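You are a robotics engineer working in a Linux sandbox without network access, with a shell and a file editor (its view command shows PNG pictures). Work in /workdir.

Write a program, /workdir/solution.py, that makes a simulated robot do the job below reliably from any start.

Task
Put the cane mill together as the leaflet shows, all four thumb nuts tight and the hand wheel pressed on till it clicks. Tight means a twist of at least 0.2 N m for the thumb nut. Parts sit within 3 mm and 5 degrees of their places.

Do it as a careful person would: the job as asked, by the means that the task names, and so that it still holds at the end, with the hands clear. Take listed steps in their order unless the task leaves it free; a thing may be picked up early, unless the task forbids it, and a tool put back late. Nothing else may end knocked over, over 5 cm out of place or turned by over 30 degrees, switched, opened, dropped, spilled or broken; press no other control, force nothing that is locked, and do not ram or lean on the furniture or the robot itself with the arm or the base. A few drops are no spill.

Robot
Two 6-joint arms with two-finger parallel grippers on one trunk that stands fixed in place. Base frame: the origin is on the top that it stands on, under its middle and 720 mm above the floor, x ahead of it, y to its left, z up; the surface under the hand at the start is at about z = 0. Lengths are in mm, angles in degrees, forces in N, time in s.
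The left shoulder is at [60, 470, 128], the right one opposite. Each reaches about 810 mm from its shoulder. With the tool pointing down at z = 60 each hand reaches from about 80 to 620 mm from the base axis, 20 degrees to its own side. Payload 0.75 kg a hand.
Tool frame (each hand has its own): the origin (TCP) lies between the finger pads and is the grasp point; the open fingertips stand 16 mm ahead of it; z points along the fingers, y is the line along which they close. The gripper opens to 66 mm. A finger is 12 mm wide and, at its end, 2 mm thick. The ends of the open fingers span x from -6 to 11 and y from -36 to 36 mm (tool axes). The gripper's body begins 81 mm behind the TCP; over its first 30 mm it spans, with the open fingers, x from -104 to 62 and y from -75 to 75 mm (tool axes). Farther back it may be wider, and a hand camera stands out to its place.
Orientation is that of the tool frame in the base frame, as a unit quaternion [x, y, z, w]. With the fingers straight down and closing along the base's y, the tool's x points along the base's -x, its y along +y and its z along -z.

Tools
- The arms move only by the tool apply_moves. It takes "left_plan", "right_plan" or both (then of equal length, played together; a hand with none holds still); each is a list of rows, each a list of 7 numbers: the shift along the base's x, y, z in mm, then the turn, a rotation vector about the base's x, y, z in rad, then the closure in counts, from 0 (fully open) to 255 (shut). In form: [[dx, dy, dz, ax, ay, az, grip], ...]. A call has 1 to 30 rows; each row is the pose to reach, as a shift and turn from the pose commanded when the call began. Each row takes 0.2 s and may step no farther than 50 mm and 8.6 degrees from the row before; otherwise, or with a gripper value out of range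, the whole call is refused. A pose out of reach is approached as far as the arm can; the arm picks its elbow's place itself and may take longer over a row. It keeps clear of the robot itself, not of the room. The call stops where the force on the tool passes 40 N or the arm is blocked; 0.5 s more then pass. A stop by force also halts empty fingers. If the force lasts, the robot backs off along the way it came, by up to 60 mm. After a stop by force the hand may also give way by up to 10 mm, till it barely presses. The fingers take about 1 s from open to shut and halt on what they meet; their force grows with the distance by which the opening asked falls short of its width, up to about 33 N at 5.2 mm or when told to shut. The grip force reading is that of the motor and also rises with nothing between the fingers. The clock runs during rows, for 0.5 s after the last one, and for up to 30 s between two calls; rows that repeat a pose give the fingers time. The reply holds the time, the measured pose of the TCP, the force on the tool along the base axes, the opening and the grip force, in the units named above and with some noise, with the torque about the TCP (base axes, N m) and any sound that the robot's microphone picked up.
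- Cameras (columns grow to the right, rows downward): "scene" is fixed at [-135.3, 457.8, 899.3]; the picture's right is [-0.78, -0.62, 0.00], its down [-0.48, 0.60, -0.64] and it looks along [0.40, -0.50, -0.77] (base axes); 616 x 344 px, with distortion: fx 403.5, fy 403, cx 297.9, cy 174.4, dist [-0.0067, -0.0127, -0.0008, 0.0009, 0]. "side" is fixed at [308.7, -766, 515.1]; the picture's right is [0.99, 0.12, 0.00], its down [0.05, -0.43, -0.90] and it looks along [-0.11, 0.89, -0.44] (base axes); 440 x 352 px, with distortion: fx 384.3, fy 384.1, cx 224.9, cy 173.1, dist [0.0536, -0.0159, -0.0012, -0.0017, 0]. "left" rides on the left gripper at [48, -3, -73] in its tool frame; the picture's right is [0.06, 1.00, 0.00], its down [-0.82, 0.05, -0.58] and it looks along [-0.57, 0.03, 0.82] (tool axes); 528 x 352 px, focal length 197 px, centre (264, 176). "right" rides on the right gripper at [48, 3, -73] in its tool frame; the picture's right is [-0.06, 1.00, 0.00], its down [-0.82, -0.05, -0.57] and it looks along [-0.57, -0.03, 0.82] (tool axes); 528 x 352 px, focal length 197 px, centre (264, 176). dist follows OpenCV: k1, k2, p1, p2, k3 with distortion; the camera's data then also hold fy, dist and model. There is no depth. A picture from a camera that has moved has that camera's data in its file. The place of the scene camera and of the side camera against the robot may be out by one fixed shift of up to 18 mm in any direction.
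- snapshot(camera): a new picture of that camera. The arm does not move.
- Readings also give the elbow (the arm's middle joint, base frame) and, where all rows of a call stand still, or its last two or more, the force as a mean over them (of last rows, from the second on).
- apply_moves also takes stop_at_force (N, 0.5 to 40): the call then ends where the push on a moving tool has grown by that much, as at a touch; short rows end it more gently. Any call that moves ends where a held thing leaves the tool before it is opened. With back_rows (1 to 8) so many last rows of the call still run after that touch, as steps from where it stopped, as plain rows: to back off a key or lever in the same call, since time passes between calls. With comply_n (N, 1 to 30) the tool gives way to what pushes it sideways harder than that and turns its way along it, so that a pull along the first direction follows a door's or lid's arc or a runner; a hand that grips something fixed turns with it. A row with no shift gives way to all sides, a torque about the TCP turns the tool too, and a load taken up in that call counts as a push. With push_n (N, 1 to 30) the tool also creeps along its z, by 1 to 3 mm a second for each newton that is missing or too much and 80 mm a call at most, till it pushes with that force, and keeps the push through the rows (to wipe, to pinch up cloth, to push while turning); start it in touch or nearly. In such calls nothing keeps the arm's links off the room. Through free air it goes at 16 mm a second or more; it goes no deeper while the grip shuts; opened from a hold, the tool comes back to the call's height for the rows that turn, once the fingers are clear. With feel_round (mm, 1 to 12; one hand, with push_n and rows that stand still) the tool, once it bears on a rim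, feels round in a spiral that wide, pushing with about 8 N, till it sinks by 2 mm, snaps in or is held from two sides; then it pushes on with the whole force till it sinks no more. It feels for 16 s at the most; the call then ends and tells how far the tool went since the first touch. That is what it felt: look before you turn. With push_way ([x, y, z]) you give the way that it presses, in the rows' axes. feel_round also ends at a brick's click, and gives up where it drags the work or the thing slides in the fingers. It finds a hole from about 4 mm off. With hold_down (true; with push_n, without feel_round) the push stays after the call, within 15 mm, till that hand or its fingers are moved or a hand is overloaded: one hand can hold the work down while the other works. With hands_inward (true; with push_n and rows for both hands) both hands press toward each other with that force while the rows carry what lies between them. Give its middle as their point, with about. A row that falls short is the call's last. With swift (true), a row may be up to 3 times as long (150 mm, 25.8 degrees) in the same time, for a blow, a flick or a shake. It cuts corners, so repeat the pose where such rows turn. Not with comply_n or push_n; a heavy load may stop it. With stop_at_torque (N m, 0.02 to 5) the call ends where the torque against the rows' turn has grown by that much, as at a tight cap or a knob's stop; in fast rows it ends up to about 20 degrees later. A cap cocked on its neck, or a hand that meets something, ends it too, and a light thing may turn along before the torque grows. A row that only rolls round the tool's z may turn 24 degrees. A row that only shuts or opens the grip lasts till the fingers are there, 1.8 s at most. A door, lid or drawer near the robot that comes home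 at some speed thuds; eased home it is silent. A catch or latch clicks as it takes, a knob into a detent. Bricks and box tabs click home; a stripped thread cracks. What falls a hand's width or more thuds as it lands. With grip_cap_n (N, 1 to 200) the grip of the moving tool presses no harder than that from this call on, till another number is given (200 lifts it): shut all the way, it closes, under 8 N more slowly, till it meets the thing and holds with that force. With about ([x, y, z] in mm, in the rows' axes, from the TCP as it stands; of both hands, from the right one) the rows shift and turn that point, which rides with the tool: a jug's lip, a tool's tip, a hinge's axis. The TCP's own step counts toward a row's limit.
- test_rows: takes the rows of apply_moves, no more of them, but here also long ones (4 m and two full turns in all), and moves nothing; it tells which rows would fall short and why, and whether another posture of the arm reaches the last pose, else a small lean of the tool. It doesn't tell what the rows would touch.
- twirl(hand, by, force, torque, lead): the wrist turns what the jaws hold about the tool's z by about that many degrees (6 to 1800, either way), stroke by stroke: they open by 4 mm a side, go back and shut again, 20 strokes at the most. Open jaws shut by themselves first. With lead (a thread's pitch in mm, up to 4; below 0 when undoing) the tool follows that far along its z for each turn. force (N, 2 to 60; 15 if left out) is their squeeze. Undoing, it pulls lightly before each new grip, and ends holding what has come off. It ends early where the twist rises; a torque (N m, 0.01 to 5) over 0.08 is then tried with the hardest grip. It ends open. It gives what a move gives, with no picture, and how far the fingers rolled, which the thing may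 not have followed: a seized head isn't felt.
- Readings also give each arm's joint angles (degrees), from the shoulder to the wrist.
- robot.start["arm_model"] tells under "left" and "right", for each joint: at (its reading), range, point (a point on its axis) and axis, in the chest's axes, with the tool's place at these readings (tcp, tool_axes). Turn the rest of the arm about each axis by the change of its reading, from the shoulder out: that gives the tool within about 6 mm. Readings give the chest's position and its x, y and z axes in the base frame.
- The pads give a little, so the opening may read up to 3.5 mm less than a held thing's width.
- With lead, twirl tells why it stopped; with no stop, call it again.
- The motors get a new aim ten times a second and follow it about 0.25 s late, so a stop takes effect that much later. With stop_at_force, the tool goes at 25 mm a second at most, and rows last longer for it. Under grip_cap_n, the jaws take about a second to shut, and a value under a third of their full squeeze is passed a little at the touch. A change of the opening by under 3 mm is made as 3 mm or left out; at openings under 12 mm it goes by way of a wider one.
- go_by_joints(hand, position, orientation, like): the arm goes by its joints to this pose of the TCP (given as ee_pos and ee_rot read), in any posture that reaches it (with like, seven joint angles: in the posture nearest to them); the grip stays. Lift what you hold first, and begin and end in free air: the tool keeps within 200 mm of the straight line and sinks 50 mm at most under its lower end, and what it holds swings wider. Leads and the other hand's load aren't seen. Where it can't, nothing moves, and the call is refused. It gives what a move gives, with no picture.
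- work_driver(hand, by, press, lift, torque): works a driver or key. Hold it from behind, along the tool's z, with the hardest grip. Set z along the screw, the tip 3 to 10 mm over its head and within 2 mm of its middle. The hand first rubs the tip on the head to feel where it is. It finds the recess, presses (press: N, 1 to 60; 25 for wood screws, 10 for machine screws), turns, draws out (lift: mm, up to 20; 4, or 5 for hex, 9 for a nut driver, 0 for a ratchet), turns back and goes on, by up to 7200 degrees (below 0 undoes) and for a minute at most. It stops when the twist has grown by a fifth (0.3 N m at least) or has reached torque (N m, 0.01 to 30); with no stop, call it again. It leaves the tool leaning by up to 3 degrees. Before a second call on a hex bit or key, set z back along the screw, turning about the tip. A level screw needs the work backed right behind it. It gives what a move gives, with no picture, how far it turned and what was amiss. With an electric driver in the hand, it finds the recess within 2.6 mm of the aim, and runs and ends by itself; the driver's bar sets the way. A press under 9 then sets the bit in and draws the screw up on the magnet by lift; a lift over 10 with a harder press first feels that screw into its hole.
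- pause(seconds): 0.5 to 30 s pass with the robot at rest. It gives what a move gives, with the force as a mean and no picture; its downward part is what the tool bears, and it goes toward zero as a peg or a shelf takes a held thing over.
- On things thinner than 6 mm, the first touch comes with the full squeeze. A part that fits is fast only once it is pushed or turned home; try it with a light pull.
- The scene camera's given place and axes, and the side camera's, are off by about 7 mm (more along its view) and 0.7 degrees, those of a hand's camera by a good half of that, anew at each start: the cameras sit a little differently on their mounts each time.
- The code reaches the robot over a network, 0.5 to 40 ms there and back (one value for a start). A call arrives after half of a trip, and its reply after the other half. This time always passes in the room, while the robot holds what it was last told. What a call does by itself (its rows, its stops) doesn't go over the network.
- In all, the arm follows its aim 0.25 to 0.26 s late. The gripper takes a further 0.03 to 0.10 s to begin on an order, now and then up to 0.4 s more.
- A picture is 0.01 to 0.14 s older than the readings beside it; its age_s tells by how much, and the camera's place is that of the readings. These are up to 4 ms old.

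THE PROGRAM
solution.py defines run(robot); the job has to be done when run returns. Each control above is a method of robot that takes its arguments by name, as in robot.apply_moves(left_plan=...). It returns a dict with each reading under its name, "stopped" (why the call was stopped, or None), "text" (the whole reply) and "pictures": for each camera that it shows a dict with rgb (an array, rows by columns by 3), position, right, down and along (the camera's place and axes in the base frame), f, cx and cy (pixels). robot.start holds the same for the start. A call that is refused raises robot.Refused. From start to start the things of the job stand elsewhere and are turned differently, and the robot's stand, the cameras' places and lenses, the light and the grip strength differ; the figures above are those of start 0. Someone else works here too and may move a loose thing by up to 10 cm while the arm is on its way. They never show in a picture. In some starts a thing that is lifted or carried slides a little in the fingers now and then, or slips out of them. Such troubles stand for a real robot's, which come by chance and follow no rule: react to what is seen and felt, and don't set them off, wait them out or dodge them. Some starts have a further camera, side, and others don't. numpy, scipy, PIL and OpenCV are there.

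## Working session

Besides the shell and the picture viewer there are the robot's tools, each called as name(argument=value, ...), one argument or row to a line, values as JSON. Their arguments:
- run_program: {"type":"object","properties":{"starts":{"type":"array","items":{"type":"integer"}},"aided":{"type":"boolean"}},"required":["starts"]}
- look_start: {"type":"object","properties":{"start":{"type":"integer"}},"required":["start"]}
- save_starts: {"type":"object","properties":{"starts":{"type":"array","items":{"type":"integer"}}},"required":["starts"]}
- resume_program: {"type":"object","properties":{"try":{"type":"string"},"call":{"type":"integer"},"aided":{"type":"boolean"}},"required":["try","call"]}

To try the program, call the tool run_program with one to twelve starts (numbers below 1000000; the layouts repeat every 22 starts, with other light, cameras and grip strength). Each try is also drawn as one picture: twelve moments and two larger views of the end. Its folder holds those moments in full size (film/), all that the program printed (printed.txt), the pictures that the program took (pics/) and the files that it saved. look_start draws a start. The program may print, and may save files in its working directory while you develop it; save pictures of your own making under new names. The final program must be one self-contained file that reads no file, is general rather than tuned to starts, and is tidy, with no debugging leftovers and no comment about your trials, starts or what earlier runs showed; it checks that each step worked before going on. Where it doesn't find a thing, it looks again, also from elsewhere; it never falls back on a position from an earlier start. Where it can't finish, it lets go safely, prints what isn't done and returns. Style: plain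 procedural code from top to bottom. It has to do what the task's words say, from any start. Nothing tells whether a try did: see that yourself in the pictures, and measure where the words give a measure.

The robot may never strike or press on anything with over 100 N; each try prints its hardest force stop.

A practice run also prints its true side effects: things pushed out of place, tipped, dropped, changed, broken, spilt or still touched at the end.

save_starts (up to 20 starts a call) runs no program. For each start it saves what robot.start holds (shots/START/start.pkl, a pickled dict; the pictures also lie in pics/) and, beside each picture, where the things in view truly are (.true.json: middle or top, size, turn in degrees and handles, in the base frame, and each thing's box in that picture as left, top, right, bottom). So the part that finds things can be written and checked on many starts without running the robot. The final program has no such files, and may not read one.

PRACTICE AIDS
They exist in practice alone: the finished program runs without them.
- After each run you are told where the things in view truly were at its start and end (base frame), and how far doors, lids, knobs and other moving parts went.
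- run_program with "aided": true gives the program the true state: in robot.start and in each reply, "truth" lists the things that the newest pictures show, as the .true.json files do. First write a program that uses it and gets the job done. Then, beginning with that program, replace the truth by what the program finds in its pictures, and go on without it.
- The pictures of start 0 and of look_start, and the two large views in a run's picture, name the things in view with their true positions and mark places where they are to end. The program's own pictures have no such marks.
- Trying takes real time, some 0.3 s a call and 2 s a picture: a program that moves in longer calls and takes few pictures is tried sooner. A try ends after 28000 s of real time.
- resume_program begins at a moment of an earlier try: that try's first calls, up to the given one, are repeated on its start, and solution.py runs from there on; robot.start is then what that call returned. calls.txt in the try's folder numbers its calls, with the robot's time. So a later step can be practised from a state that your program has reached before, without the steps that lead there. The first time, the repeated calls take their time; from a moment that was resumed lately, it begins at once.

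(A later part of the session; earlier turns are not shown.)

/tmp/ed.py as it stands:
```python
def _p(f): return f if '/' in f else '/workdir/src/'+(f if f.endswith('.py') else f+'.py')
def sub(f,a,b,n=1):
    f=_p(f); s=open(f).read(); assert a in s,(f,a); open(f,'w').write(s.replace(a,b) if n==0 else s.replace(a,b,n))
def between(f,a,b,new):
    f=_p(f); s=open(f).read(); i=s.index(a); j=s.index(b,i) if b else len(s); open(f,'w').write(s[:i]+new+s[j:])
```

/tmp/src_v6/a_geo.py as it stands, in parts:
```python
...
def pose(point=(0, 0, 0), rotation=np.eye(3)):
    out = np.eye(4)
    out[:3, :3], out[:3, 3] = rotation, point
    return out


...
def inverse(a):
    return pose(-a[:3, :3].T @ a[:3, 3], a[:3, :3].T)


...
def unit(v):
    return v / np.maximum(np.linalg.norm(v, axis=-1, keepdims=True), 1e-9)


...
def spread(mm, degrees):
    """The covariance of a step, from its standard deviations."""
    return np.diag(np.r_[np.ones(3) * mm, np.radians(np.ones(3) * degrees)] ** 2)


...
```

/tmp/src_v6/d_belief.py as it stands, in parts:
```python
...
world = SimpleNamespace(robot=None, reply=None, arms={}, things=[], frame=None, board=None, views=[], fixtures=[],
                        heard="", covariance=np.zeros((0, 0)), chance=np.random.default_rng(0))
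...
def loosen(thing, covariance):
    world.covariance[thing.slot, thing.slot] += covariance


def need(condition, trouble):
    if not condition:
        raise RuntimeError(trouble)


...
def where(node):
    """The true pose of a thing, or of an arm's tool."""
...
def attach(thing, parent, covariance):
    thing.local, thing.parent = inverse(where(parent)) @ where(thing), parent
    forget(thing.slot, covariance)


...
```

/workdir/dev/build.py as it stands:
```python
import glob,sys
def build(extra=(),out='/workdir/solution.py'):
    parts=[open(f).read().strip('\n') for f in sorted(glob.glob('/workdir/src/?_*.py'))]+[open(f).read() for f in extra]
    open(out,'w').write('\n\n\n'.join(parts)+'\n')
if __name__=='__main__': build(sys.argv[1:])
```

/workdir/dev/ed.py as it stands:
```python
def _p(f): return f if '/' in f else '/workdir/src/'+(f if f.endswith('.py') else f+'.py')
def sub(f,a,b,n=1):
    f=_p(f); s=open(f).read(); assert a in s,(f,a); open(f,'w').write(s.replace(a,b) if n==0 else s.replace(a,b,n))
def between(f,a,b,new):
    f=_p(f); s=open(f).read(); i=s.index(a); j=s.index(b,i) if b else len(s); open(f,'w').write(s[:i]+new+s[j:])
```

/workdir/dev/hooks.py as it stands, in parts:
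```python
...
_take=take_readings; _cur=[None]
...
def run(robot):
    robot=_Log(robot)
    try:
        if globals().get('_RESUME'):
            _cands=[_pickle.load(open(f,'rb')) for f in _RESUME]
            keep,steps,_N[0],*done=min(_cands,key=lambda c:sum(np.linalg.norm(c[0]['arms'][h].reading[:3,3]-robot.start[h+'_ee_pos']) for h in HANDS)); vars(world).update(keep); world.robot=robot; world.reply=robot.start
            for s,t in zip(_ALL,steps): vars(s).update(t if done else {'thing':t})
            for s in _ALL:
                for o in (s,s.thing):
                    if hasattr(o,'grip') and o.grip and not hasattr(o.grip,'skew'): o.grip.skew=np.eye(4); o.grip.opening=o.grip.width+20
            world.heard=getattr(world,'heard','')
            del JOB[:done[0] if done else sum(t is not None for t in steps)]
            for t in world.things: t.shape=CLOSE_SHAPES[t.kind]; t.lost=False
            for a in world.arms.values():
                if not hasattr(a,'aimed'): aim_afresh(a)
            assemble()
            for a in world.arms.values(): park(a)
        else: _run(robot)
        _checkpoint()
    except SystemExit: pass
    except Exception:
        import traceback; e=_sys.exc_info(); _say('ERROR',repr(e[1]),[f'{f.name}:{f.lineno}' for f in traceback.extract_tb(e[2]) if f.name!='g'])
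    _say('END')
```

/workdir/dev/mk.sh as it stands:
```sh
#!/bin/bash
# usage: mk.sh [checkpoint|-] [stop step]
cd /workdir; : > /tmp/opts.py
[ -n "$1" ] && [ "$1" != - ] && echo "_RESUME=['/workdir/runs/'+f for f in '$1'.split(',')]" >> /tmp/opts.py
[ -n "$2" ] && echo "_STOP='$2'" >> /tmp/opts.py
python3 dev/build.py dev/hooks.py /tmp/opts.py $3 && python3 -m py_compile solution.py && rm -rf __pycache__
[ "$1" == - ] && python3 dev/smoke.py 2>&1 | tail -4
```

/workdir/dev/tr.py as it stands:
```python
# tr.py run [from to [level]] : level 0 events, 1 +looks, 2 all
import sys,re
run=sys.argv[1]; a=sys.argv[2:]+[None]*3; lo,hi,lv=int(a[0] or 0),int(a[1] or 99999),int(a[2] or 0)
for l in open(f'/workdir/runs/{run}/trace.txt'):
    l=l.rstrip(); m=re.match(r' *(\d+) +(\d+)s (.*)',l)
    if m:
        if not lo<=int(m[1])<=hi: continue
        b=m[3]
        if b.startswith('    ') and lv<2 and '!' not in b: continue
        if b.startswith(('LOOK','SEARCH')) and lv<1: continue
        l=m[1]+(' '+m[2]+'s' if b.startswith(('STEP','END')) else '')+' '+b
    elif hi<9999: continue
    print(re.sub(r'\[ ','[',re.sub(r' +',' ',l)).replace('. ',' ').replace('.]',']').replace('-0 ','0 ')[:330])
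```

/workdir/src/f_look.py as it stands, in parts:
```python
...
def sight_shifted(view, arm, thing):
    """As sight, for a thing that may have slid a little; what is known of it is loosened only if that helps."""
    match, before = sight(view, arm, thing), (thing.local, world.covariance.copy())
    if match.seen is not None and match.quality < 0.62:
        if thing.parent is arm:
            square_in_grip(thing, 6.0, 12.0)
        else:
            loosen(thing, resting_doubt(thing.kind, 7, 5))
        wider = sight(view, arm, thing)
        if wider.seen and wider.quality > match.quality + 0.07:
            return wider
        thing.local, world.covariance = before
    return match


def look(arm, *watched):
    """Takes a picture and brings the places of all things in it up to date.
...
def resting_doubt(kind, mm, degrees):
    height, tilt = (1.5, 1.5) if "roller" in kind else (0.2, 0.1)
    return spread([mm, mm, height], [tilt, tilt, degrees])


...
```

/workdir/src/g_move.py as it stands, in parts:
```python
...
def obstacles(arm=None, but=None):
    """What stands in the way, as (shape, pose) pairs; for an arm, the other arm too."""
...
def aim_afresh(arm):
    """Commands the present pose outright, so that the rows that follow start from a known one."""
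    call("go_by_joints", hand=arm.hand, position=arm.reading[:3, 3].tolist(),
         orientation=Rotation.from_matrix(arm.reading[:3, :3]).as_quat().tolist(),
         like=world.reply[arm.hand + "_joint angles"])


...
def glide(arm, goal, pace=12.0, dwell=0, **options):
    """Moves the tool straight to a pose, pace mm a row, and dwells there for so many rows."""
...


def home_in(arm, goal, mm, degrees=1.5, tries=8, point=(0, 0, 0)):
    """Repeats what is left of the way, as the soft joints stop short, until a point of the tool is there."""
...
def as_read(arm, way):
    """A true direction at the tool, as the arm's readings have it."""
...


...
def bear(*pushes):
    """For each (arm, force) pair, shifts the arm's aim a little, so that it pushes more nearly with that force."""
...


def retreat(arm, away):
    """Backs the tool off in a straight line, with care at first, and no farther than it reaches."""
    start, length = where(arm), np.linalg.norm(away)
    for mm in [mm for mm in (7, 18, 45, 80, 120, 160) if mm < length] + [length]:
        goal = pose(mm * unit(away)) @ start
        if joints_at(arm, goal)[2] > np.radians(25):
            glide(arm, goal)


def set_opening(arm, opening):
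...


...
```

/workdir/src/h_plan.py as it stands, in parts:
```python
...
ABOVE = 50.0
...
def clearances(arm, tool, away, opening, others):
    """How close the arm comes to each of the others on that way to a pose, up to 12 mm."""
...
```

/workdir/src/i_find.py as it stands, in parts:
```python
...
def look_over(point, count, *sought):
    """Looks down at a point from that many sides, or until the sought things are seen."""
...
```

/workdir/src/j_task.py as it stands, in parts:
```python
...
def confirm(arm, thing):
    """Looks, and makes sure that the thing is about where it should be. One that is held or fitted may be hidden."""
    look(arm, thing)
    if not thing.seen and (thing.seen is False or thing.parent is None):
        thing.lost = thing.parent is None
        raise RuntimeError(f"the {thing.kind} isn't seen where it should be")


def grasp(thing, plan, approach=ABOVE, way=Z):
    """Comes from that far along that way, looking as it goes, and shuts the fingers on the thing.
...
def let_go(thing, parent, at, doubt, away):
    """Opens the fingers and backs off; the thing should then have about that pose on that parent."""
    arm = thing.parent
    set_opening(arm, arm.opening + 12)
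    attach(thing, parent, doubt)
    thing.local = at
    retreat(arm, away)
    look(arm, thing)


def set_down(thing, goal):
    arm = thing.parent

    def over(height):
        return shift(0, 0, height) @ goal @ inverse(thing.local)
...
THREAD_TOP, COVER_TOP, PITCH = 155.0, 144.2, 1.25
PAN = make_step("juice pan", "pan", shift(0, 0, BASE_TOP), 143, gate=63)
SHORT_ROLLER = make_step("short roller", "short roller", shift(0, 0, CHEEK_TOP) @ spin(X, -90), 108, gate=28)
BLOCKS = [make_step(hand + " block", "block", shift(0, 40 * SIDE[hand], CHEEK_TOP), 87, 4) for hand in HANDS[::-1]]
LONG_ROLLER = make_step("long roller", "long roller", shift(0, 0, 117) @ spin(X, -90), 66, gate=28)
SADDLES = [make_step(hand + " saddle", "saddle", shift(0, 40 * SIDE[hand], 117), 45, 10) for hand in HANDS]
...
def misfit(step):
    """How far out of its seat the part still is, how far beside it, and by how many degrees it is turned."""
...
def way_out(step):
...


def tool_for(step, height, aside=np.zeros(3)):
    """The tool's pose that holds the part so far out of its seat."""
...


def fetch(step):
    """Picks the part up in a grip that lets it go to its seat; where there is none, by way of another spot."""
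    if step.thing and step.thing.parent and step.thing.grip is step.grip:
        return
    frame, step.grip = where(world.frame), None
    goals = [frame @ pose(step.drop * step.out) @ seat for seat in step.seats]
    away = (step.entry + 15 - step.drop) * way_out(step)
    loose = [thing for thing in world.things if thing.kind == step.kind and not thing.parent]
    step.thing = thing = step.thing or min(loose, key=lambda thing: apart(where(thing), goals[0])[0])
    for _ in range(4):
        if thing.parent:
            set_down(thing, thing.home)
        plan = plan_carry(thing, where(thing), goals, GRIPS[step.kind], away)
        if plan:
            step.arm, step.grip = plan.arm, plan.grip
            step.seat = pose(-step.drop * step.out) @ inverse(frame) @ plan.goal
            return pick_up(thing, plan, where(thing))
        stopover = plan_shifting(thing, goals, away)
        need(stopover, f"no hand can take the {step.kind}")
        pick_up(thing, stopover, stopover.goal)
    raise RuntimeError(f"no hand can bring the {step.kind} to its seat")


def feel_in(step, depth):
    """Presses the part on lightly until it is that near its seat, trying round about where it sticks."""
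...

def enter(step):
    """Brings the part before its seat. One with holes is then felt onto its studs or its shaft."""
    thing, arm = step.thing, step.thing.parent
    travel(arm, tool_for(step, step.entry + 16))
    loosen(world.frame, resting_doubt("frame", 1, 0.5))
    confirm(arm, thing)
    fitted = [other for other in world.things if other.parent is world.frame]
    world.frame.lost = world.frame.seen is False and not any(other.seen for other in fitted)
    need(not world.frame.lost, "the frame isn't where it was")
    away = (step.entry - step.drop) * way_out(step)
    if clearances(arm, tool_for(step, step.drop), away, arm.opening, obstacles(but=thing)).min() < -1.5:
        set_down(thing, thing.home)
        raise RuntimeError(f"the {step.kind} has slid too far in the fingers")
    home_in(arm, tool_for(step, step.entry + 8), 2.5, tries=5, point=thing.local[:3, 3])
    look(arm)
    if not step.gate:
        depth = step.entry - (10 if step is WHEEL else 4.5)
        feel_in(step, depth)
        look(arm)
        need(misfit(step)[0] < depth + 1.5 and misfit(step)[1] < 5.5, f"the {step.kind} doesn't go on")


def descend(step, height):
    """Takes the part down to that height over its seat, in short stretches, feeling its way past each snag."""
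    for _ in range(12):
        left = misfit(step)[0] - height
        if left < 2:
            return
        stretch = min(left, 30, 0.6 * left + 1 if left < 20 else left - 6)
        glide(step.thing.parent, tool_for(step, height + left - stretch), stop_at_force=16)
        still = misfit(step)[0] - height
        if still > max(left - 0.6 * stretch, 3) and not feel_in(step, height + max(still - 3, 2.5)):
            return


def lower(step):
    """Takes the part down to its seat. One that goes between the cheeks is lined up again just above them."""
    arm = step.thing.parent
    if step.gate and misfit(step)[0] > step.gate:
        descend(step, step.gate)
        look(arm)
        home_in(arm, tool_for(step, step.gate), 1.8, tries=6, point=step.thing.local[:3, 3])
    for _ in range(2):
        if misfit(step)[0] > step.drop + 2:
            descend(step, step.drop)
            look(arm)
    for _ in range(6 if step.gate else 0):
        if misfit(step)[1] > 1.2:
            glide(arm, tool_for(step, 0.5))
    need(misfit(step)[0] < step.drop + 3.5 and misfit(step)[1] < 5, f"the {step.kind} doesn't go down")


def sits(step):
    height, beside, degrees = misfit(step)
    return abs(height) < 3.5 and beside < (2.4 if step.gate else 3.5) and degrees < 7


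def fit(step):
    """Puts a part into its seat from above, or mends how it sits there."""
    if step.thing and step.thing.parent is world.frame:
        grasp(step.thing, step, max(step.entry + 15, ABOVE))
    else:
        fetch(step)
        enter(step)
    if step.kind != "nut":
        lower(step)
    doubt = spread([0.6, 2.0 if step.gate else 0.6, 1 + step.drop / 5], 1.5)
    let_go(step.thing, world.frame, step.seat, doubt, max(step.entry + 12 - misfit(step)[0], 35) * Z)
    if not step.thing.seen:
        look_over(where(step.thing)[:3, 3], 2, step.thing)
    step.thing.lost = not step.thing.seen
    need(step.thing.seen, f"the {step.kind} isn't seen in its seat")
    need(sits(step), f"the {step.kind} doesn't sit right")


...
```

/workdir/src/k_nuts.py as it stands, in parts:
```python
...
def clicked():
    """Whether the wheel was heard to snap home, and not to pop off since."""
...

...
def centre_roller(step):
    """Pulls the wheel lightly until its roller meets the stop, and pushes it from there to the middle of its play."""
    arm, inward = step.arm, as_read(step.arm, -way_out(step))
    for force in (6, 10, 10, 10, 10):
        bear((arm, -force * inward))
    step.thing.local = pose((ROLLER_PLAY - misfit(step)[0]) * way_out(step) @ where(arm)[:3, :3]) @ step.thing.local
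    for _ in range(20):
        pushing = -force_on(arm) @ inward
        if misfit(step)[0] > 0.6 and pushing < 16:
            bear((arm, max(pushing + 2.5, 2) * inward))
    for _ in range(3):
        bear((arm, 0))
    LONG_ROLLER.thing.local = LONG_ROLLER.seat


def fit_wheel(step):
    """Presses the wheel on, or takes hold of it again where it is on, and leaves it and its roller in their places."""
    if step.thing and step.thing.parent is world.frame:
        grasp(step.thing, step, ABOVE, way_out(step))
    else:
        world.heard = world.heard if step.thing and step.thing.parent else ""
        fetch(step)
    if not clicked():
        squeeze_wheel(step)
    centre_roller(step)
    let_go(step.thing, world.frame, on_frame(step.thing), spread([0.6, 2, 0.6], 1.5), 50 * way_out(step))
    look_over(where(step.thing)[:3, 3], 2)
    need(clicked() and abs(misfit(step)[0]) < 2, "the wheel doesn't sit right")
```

```bash
cd /workdir/dev; python3 - <<'E'
from ed import *
# A: back off from where the hand stood before it opened
sub('g_move','''def retreat(arm, away):
    """Backs the tool off in a straight line, with care at first, and no farther than it reaches."""
    start, length = where(arm), np.linalg.norm(away)
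''','''def retreat(arm, away, start=None):
    """Backs the tool off in a straight line from its pose or from start, with care at first, as far as it reaches."""
    start, length = where(arm) if start is None else start, np.linalg.norm(away)
''')
sub('j_task','''    """Opens the fingers and backs off; the thing should then have about that pose on that parent."""
    arm = thing.parent
    set_opening(arm, arm.opening + 12)
    attach(thing, parent, doubt)
    thing.local = at
    retreat(arm, away)
''','''    """Opens the fingers and backs off; the thing should then have about that pose on that parent.

    A hand that springs aside as it opens is first brought back, lest a finger drag the thing along.
    """
    arm, start = thing.parent, where(thing.parent)
    set_opening(arm, arm.opening + 12)
    attach(thing, parent, doubt)
    thing.local = at
    for _ in range(3):
        if abs((inverse(start) @ where(arm))[1, 3]) > 4:
            glide(arm, pose(2 * unit(away)) @ start)
    retreat(arm, away, start)
''')
# B: a fitted thing that isn't seen is sought again
sub('j_task',"        thing.lost = thing.parent is None\n","        thing.lost = thing.parent is not arm\n")
sub('j_task','''    thing = step.thing
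    for height, doubt in ((0, 2), (step.entry / 2, step.entry / 3)) if misfit(step)[1] < 30 else ():
''','''    thing, (last, beside, _) = step.thing, misfit(step)
    deepest = min(last, 0) if step.kind == "nut" and thing.parent else 0
    for height, doubt in ((deepest, 2), (step.entry / 2, step.entry / 3)) if beside < 30 else ():
''')
sub('f_look','''        else:
            loosen(thing, resting_doubt(thing.kind, 7, 5))
''','''        else:
            loosen(thing, spread([2, 2, 7], 3) if thing.parent else resting_doubt(thing.kind, 7, 5))
''')
# C, E: lowering
sub('j_task','''def enter(step):
''','''def has_room(step):
    """Whether the hand can take the part to its seat, as the part now lies in the fingers."""
    arm, away = step.thing.parent, (step.entry - step.drop) * way_out(step)
    return clearances(arm, tool_for(step, step.drop), away, arm.opening, obstacles(but=step.thing)).min() > -1.5


def enter(step):
''')
sub('j_task','''    away = (step.entry - step.drop) * way_out(step)
    if clearances(arm, tool_for(step, step.drop), away, arm.opening, obstacles(but=thing)).min() < -1.5:
''','''    if not has_room(step):
''')
sub('j_task','''        if still > max(left - 0.6 * stretch, 3) and not feel_in(step, height + max(still - 3, 2.5)):
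            return
''','''        if still > max(left - 0.6 * stretch, 3):
            look(step.thing.parent)
            need(has_room(step), f"the {step.kind} has turned in the fingers")
            if not feel_in(step, height + max(still - 3, 2.5)):
                return
''')
between('j_task','def lower(step):','def sits(step):','''def lower(step, drop):
    """Takes the part down to so far over its seat. One that goes between the cheeks is lined up just above them."""
    arm = step.thing.parent
    if step.gate and misfit(step)[0] > step.gate:
        descend(step, step.gate)
        look(arm)
        home_in(arm, tool_for(step, step.gate), 1.8, tries=6, point=step.thing.local[:3, 3])
        feel_in(step, step.gate - 14)
    for _ in range(2):
        if misfit(step)[0] > drop + 2:
            descend(step, drop)
            look(arm)
    for _ in range(6 if step.gate else 0):
        if misfit(step)[1] > 1.2:
            glide(arm, tool_for(step, 0.5))
    need(misfit(step)[0] < step.drop + 3.5 and misfit(step)[1] < 5, f"the {step.kind} doesn't go down")


''')
sub('j_task','''    if step.thing and step.thing.parent is world.frame:
        grasp(step.thing, step, max(step.entry + 15, ABOVE))
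    else:
        fetch(step)
        enter(step)
    if step.kind != "nut":
        lower(step)
''','''    mending = step.thing and step.thing.parent is world.frame
    if mending:
        grasp(step.thing, step, max(step.entry + 15, ABOVE))
    else:
        fetch(step)
        enter(step)
    if step.kind != "nut":
        lower(step, 0 if mending and misfit(step)[0] < step.drop + 4 else step.drop)
''')
sub('j_task','143, gate=63)','143, gate=68)')
sub('j_task','108, gate=28)','108, gate=31)')
sub('j_task','66, gate=28)','66, gate=31)')
# D: the wheel
sub('k_nuts','''    """Pulls the wheel lightly until its roller meets the stop, and pushes it from there to the middle of its play."""
    arm, inward = step.arm, as_read(step.arm, -way_out(step))
    for force in (6, 10, 10, 10, 10):
        bear((arm, -force * inward))
''','''    """Pulls the wheel lightly until its roller meets the stop, and pushes it from there nearly to mid play."""
    arm, inward, pulled = step.arm, as_read(step.arm, -way_out(step)), []
    while len(pulled) < 5 or len(pulled) < 20 and pulled[-1] > pulled[-3] + 0.25:
        bear((arm, -(10 if pulled else 6) * inward))
        pulled.append(misfit(step)[0])
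''')
sub('k_nuts',"if misfit(step)[0] > 0.6 and pushing","if misfit(step)[0] > 1.1 and pushing")
sub('k_nuts',"need(clicked() and abs(misfit(step)[0]) < 2,","need(clicked() and -1.8 < misfit(step)[0] < 3,")
E
cd ..; grep -c '.\{121,\}' src/*.py | grep -v ':0'; dev/mk.sh -; grep -n "confirm(" src/*.py
```

```text
undefined: set()
smoke ok []
src/j_task.py:3:def confirm(arm, thing):
src/j_task.py:27:    confirm(arm, thing)
src/j_task.py:30:    confirm(arm, thing)
src/j_task.py:46:    confirm(plan.arm, thing)
src/j_task.py:169:    confirm(arm, thing)
src/k_nuts.py:59:    confirm(arm, step.thing)
```

```bash
cd /workdir/dev; python3 - <<'E'
from ed import *
sub('j_task','''    if mending:
        grasp(step.thing''','''    if mending:
        look_over(where(step.thing)[:3, 3], 2, step.thing)
        if step.thing.seen and sits(step):
            return
        grasp(step.thing''')
E
cd ..; ls runs/049_start83/cp* runs/049_start85/cp* runs/049_start89/cp* runs/049_start90/cp* | tr '\n' ' ' | sed 's#runs/##g'; dev/mk.sh 049_start83/cp115.pkl 'long roller'
```

```text
049_start83/cp115.pkl 049_start83/cp188.pkl 049_start83/cp40.pkl 049_start83/cp79.pkl 049_start85/cp1002.pkl 049_start85/cp1027.pkl 049_start85/cp1069.pkl 049_start85/cp1092.pkl 049_start85/cp1173.pkl 049_start85/cp120.pkl 049_start85/cp187.pkl 049_start85/cp223.pkl 049_start85/cp265.pkl 049_start85/cp299.pkl 049_start85/cp40.pkl 049_start85/cp414.pkl 049_start85/cp444.pkl 049_start85/cp474.pkl 049_start85/cp579.pkl 049_start85/cp611.pkl 049_start85/cp709.pkl 049_start85/cp736.pkl 049_start85/cp836.pkl 049_start85/cp85.pkl 049_start85/cp868.pkl 049_start85/cp971.pkl 049_start89/cp1014.pkl 049_start89/cp1038.pkl 049_start89/cp1081.pkl 049_start89/cp1161.pkl 049_start89/cp165.pkl 049_start89/cp202.pkl 049_start89/cp237.pkl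 049_start89/cp268.pkl 049_start89/cp300.pkl 049_start89/cp367.pkl 049_start89/cp39.pkl 049_start89/cp400.pkl 049_start89/cp430.pkl 049_start89/cp464.pkl 049_start89/cp563.pkl 049_start89/cp601.pkl 049_start89/cp699.pkl 049_start89/cp726.pkl 049_start89/cp828.pkl 049_start89/cp859.pkl 049_start89/cp948.pkl 049_start89/cp971.pkl 049_start90/cp110.pkl 049_start90/cp1427.pkl 049_start90/cp150.pkl 049_start90/cp185.pkl 049_start90/cp219.pkl 049_start90/cp293.pkl 049_start90/cp335.pkl 049_start90/cp367.pkl 049_start90/cp397.pkl 049_start90/cp40.pkl 049_start90/cp500.pkl 049_start90/cp531.pkl 049_start90/cp632.pkl 049_start90/cp658.pkl 049_start90/cp761.pkl 049_start90/cp77.pkl 049_start90/cp790.pkl 049_start90/cp882.pkl 049_start90/cp905.pkl 049_start90/cp934.pkl 049_start90/cp962.pkl 049_start90/cp988.pkl 
```

```bash
cd /workdir/dev; python3 - <<'E'
from ed import *
sub('/workdir/dev/hooks.py',"""                if not hasattr(a,'aimed'): aim_afresh(a)
""","""                if np.linalg.norm(a.reading[:3,3]-robot.start[a.hand+'_ee_pos'])>1:
                    _take(robot.start); a.grip=int(np.clip((66-a.opening)/0.257,0,255)); aim_afresh(a)
""")
E
cd ..; dev/mk.sh 049_start83/cp188.pkl 'long roller'; sed -n 148,152p runs/049_start83/calls.txt | cut -c1-100
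```

```text
148 245.3 s apply_moves
149 245.3 s snapshot
150 246.6 s go_by_joints
151 247.5 s apply_moves
152 248.8 s apply_moves
```

resume_program(
  try="049_start83",
  call=149,
)

```text
start 83: the program ran to its end; ended at 325 s after 55 calls; force stops 0; side effects: none; picture: runs/050_start83/film.png
truly, at the start (base frame, mm): cane mill frame middle [256.0, 47.0, 93.0], turned -90.0 degrees; short roller middle [102.0, 274.0, 35.0], turned 0.0 degrees; long roller middle [176.0, 273.0, 35.0], turned 0.0 degrees; juice pan middle [286.0, 207.0, 24.0], turned -90.0 degrees; nylon block middle [291.0, 337.0, 33.0], turned -90.0 degrees; brass saddle middle [287.0, -105.0, 24.0], turned -90.0 degrees; nylon block middle [291.0, 282.0, 33.0], turned -90.0 degrees; brass saddle middle [152.0, -105.0, 24.0], turned -90.0 degrees; mill cover middle [290.0, -208.0, 23.0], turned -90.0 degrees; thumb nut middle [114.0, 137.0, 20.0], turned -90.0 degrees; thumb nut middle [114.0, 77.0, 20.0], turned -90.0 degrees; thumb nut middle [114.0, 17.0, 20.0], turned -90.0 degrees; thumb nut middle [115.0, -43.0, 20.0], turned -90.0 degrees; hand wheel middle [147.0, -209.0, 41.0], turned -90.0 degrees
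truly, at the end (base frame, mm): cane mill frame middle [256.0, 47.0, 93.0], turned -90.0 degrees; short roller middle [256.0, 54.0, 86.0], turned 0.0 degrees; long roller middle [176.0, 270.0, 35.0], turned 0.0 degrees; juice pan middle [258.0, 49.0, 44.0], turned -90.0 degrees; nylon block middle [256.0, 88.0, 108.0], turned 90.0 degrees; brass saddle middle [287.0, -105.0, 24.0], turned -90.0 degrees; nylon block middle [256.0, 8.0, 108.0], turned -90.0 degrees; brass saddle middle [152.0, -105.0, 24.0], turned -90.0 degrees; mill cover middle [290.0, -208.0, 23.0], turned -90.0 degrees; thumb nut middle [114.0, 137.0, 20.0], turned -90.0 degrees; thumb nut middle [114.0, 77.0, 20.0], turned -90.0 degrees; thumb nut middle [114.0, 17.0, 20.0], turned -90.0 degrees; thumb nut middle [114.0, -43.0, 20.0], turned -90.0 degrees; hand wheel middle [147.0, -209.0, 41.0], turned -90.0 degrees; cane mill board middle [211.0, 47.0, 12.0], turned -90.0 degrees; cane mill leaflet middle [495.0, 14.0, 333.0], turned -88.0 degrees
```

```bash
cd /workdir; python3 dev/tr.py 050_start83 0 1200 2 | cut -c1-150 | grep -vE "^(20[6-9]|21[0-9]|22[0-9]) [lr] "
```

```text
189 go_by l 1 [0 0 0] F [0 1 3] w 27.0 [252.8 9.4 220.5]
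189 77s STEP fit right block
190 l 13 [15.6 18.8 1 ] F [5 -12 4] w 27.0 [265.7 24.9 208.7]
191 l 1 [-1 -2.5 -3.2] F [5 -11 4] w 66.0 [266.2 24.1 206.4]
192 LOOK l fr+67 bo+81 sa+71 sa+78 nu+83 nu+78 nu+80 pa+73 sh+52 bl-22
193 l 25 [-3.3 1.9 15.1] F [2 -6 0] w 66.0 [265.8 27.3 219.5]
194 l 1 [2.5 -0.9 -3.1] F [-2 5 -2] w 66.0 [266.5 26.7 220.6]
195 LOOK l fr+62 bo+83 co+79 sa+78 pa+72 lo+66 sh+59 bl-22
196 l 1 [0 0 0] F [-2 3 -2] w 36.0 [265.2 26.3 222.2]
197 l 30 [-2.3 -6.7 3.8] F [-4 10 -5] w 36.0 [264.8 21.5 229.4]
198 l 6 [-0.9 0.9 8.9] F [1 -3 -2] w 36.0 [266.1 20.5 229.5]
199 LOOK l fr+66 bo+81 co+79 sa+80 nu+77 nu+76 pa+76 sh+61 bl-35
199 TROUBLE the block isn't seen where it should be
200 go_by l 1 [0 0 0] F [-3 4 -2] w 36.0 [266.2 19.8 223.6]
201 l 1 [0 0 0] F [2 -4 3] w 48.0 [266.5 19 220.5]
202 l 30 [5.4 12.5 -4.8] F [5 -9 2] w 48.0 [269.5 29.9 208.5]
203 l 17 [0.3 6.9 -2.8] F [5 -10 3] w 48.0 [270.3 36.8 207.1]
204 l 1 [0.9 -1.8 -2.9] F [-1 1 -3] w 66.0 [270 37.2 206.2]
205 LOOK l fr+74 bo+84 sa+80 nu+80 nu+83 nu+82 pa+76 sh+62 bl+80
205 FOUND_ON_WAY_IN 3.2s True [0.2 -40.1 75.4] t[-0.7 -0.1] y-0.3
208 LOOK l fr+76 bo+84 sa+80 nu+81 nu+83 nu+81 pa+73 sh+61 bl+81
208 91s STEP fit left block
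211 LOOK l bo+81 bl+82
215 LOOK l bl+79
220 LOOK l bo+84 bl+72* bl[34.8 290.8 48.7] t[0 -0] y-0.1
220 PICK_UP 5.6s None block left cost 1.3 grip 0.0 skew 0,0 z[0 0 -57.3] goal [253.2 85.6 90.7] slip [0.6 0.1 0.6 0 0.3 0.2]
223 LOOK l fr+75 bo+77 sa+79 pa+75 lo+52 sh+75 bl+74 bl+72* bl[4.4 38.2 176.2] t[-0.1 1.4] y0.2
227 LOOK l fr+76 bo+72 sa+67 sa+78 pa+73 lo+51 sh+72 bl+74 bl+72* bl[1.9 39.2 171.3] t[-0.1 0.2] y0.1
230 l 1 [4.2 2.1 -3 ] F [0 -2 3] w 15.0 push_n=5 bl[-0.3 40.1 154.9] t[0 0.1] y-0.3
231 LOOK l fr+72 bo+64 sa+64 sa+74 pa+73 lo+52 sh+74 bl+78 bl+74* bl[-0.5 40.3 154.8] t[-0.1 0.1] y-0.2
232 l 3 [0.3 -0.1 -31.7] F [0 -2 2] w 15.0 stop_at=16 bl[-0.6 40.7 124 ] t[0.2 -0.2] y-0.0
233 l 3 [-1 -0.3 -30.7] F [0 -2 3] w 15.0 stop_at=16 bl[-0.2 40.8 93.3] t[0.1 -0.2] y0.2
234 l 1 [-1.4 -0.8 -10.2] F [1 -1 3] w 15.0 stop_at=16 bl[-0.7 40.8 83.2] t[0.2 -0.1] y-0.1
235 l 1 [-1.1 -0.6 -4.4] F [1 -1 3] w 15.0 stop_at=16 bl[-0.7 40.8 78.6] t[0.2 -0.2] y-0.1
236 LOOK l fr+72 pa+69 lo+55 sh+75 bl+70 bl+70* bl[-0.2 40.7 77.7] t[-0.4 -0.3] y-0.3
237 l 1 [2 -0.4 5.6] F [-1 2 -1] w 27.0 bl[-1 42 76.5] t[-0.4 -0.8] y-0.3
238 l 1 [3.1 -1.8 17 ] F [-1 -1 -4] w 27.0 [248.9 84.7 139.5]
239 l 1 [-0.3 1 11 ] F [0 -1 -4] w 27.0 [249.7 85.4 150.2]
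240 l 3 [-3.7 -1.1 27.2] F [1 0 -4] w 27.0 [249.8 85 177 ]
241 l 3 [-1.3 1.4 34.9] F [1 0 -3] w 27.0 [249.2 85.2 212.2]
242 l 2 [3.6 1.2 12.5] F [-4 6 -4] w 27.0 [249.6 85.4 232.3]
243 LOOK l fr+75 bo+80 sa+79 nu+72 pa+76 lo+54 sh+60 bl+76 bl+79
243 LET_GO 2.8s block True [0.1 40.2 76.5] t[0.2 0.5] y-0.1 frame [253.2 45.8 11.7]
243 113s STEP fit long roller
243 113s END
```

```bash
cd /workdir; dev/mk.sh -
```

```text
undefined: set()
smoke ok []
```

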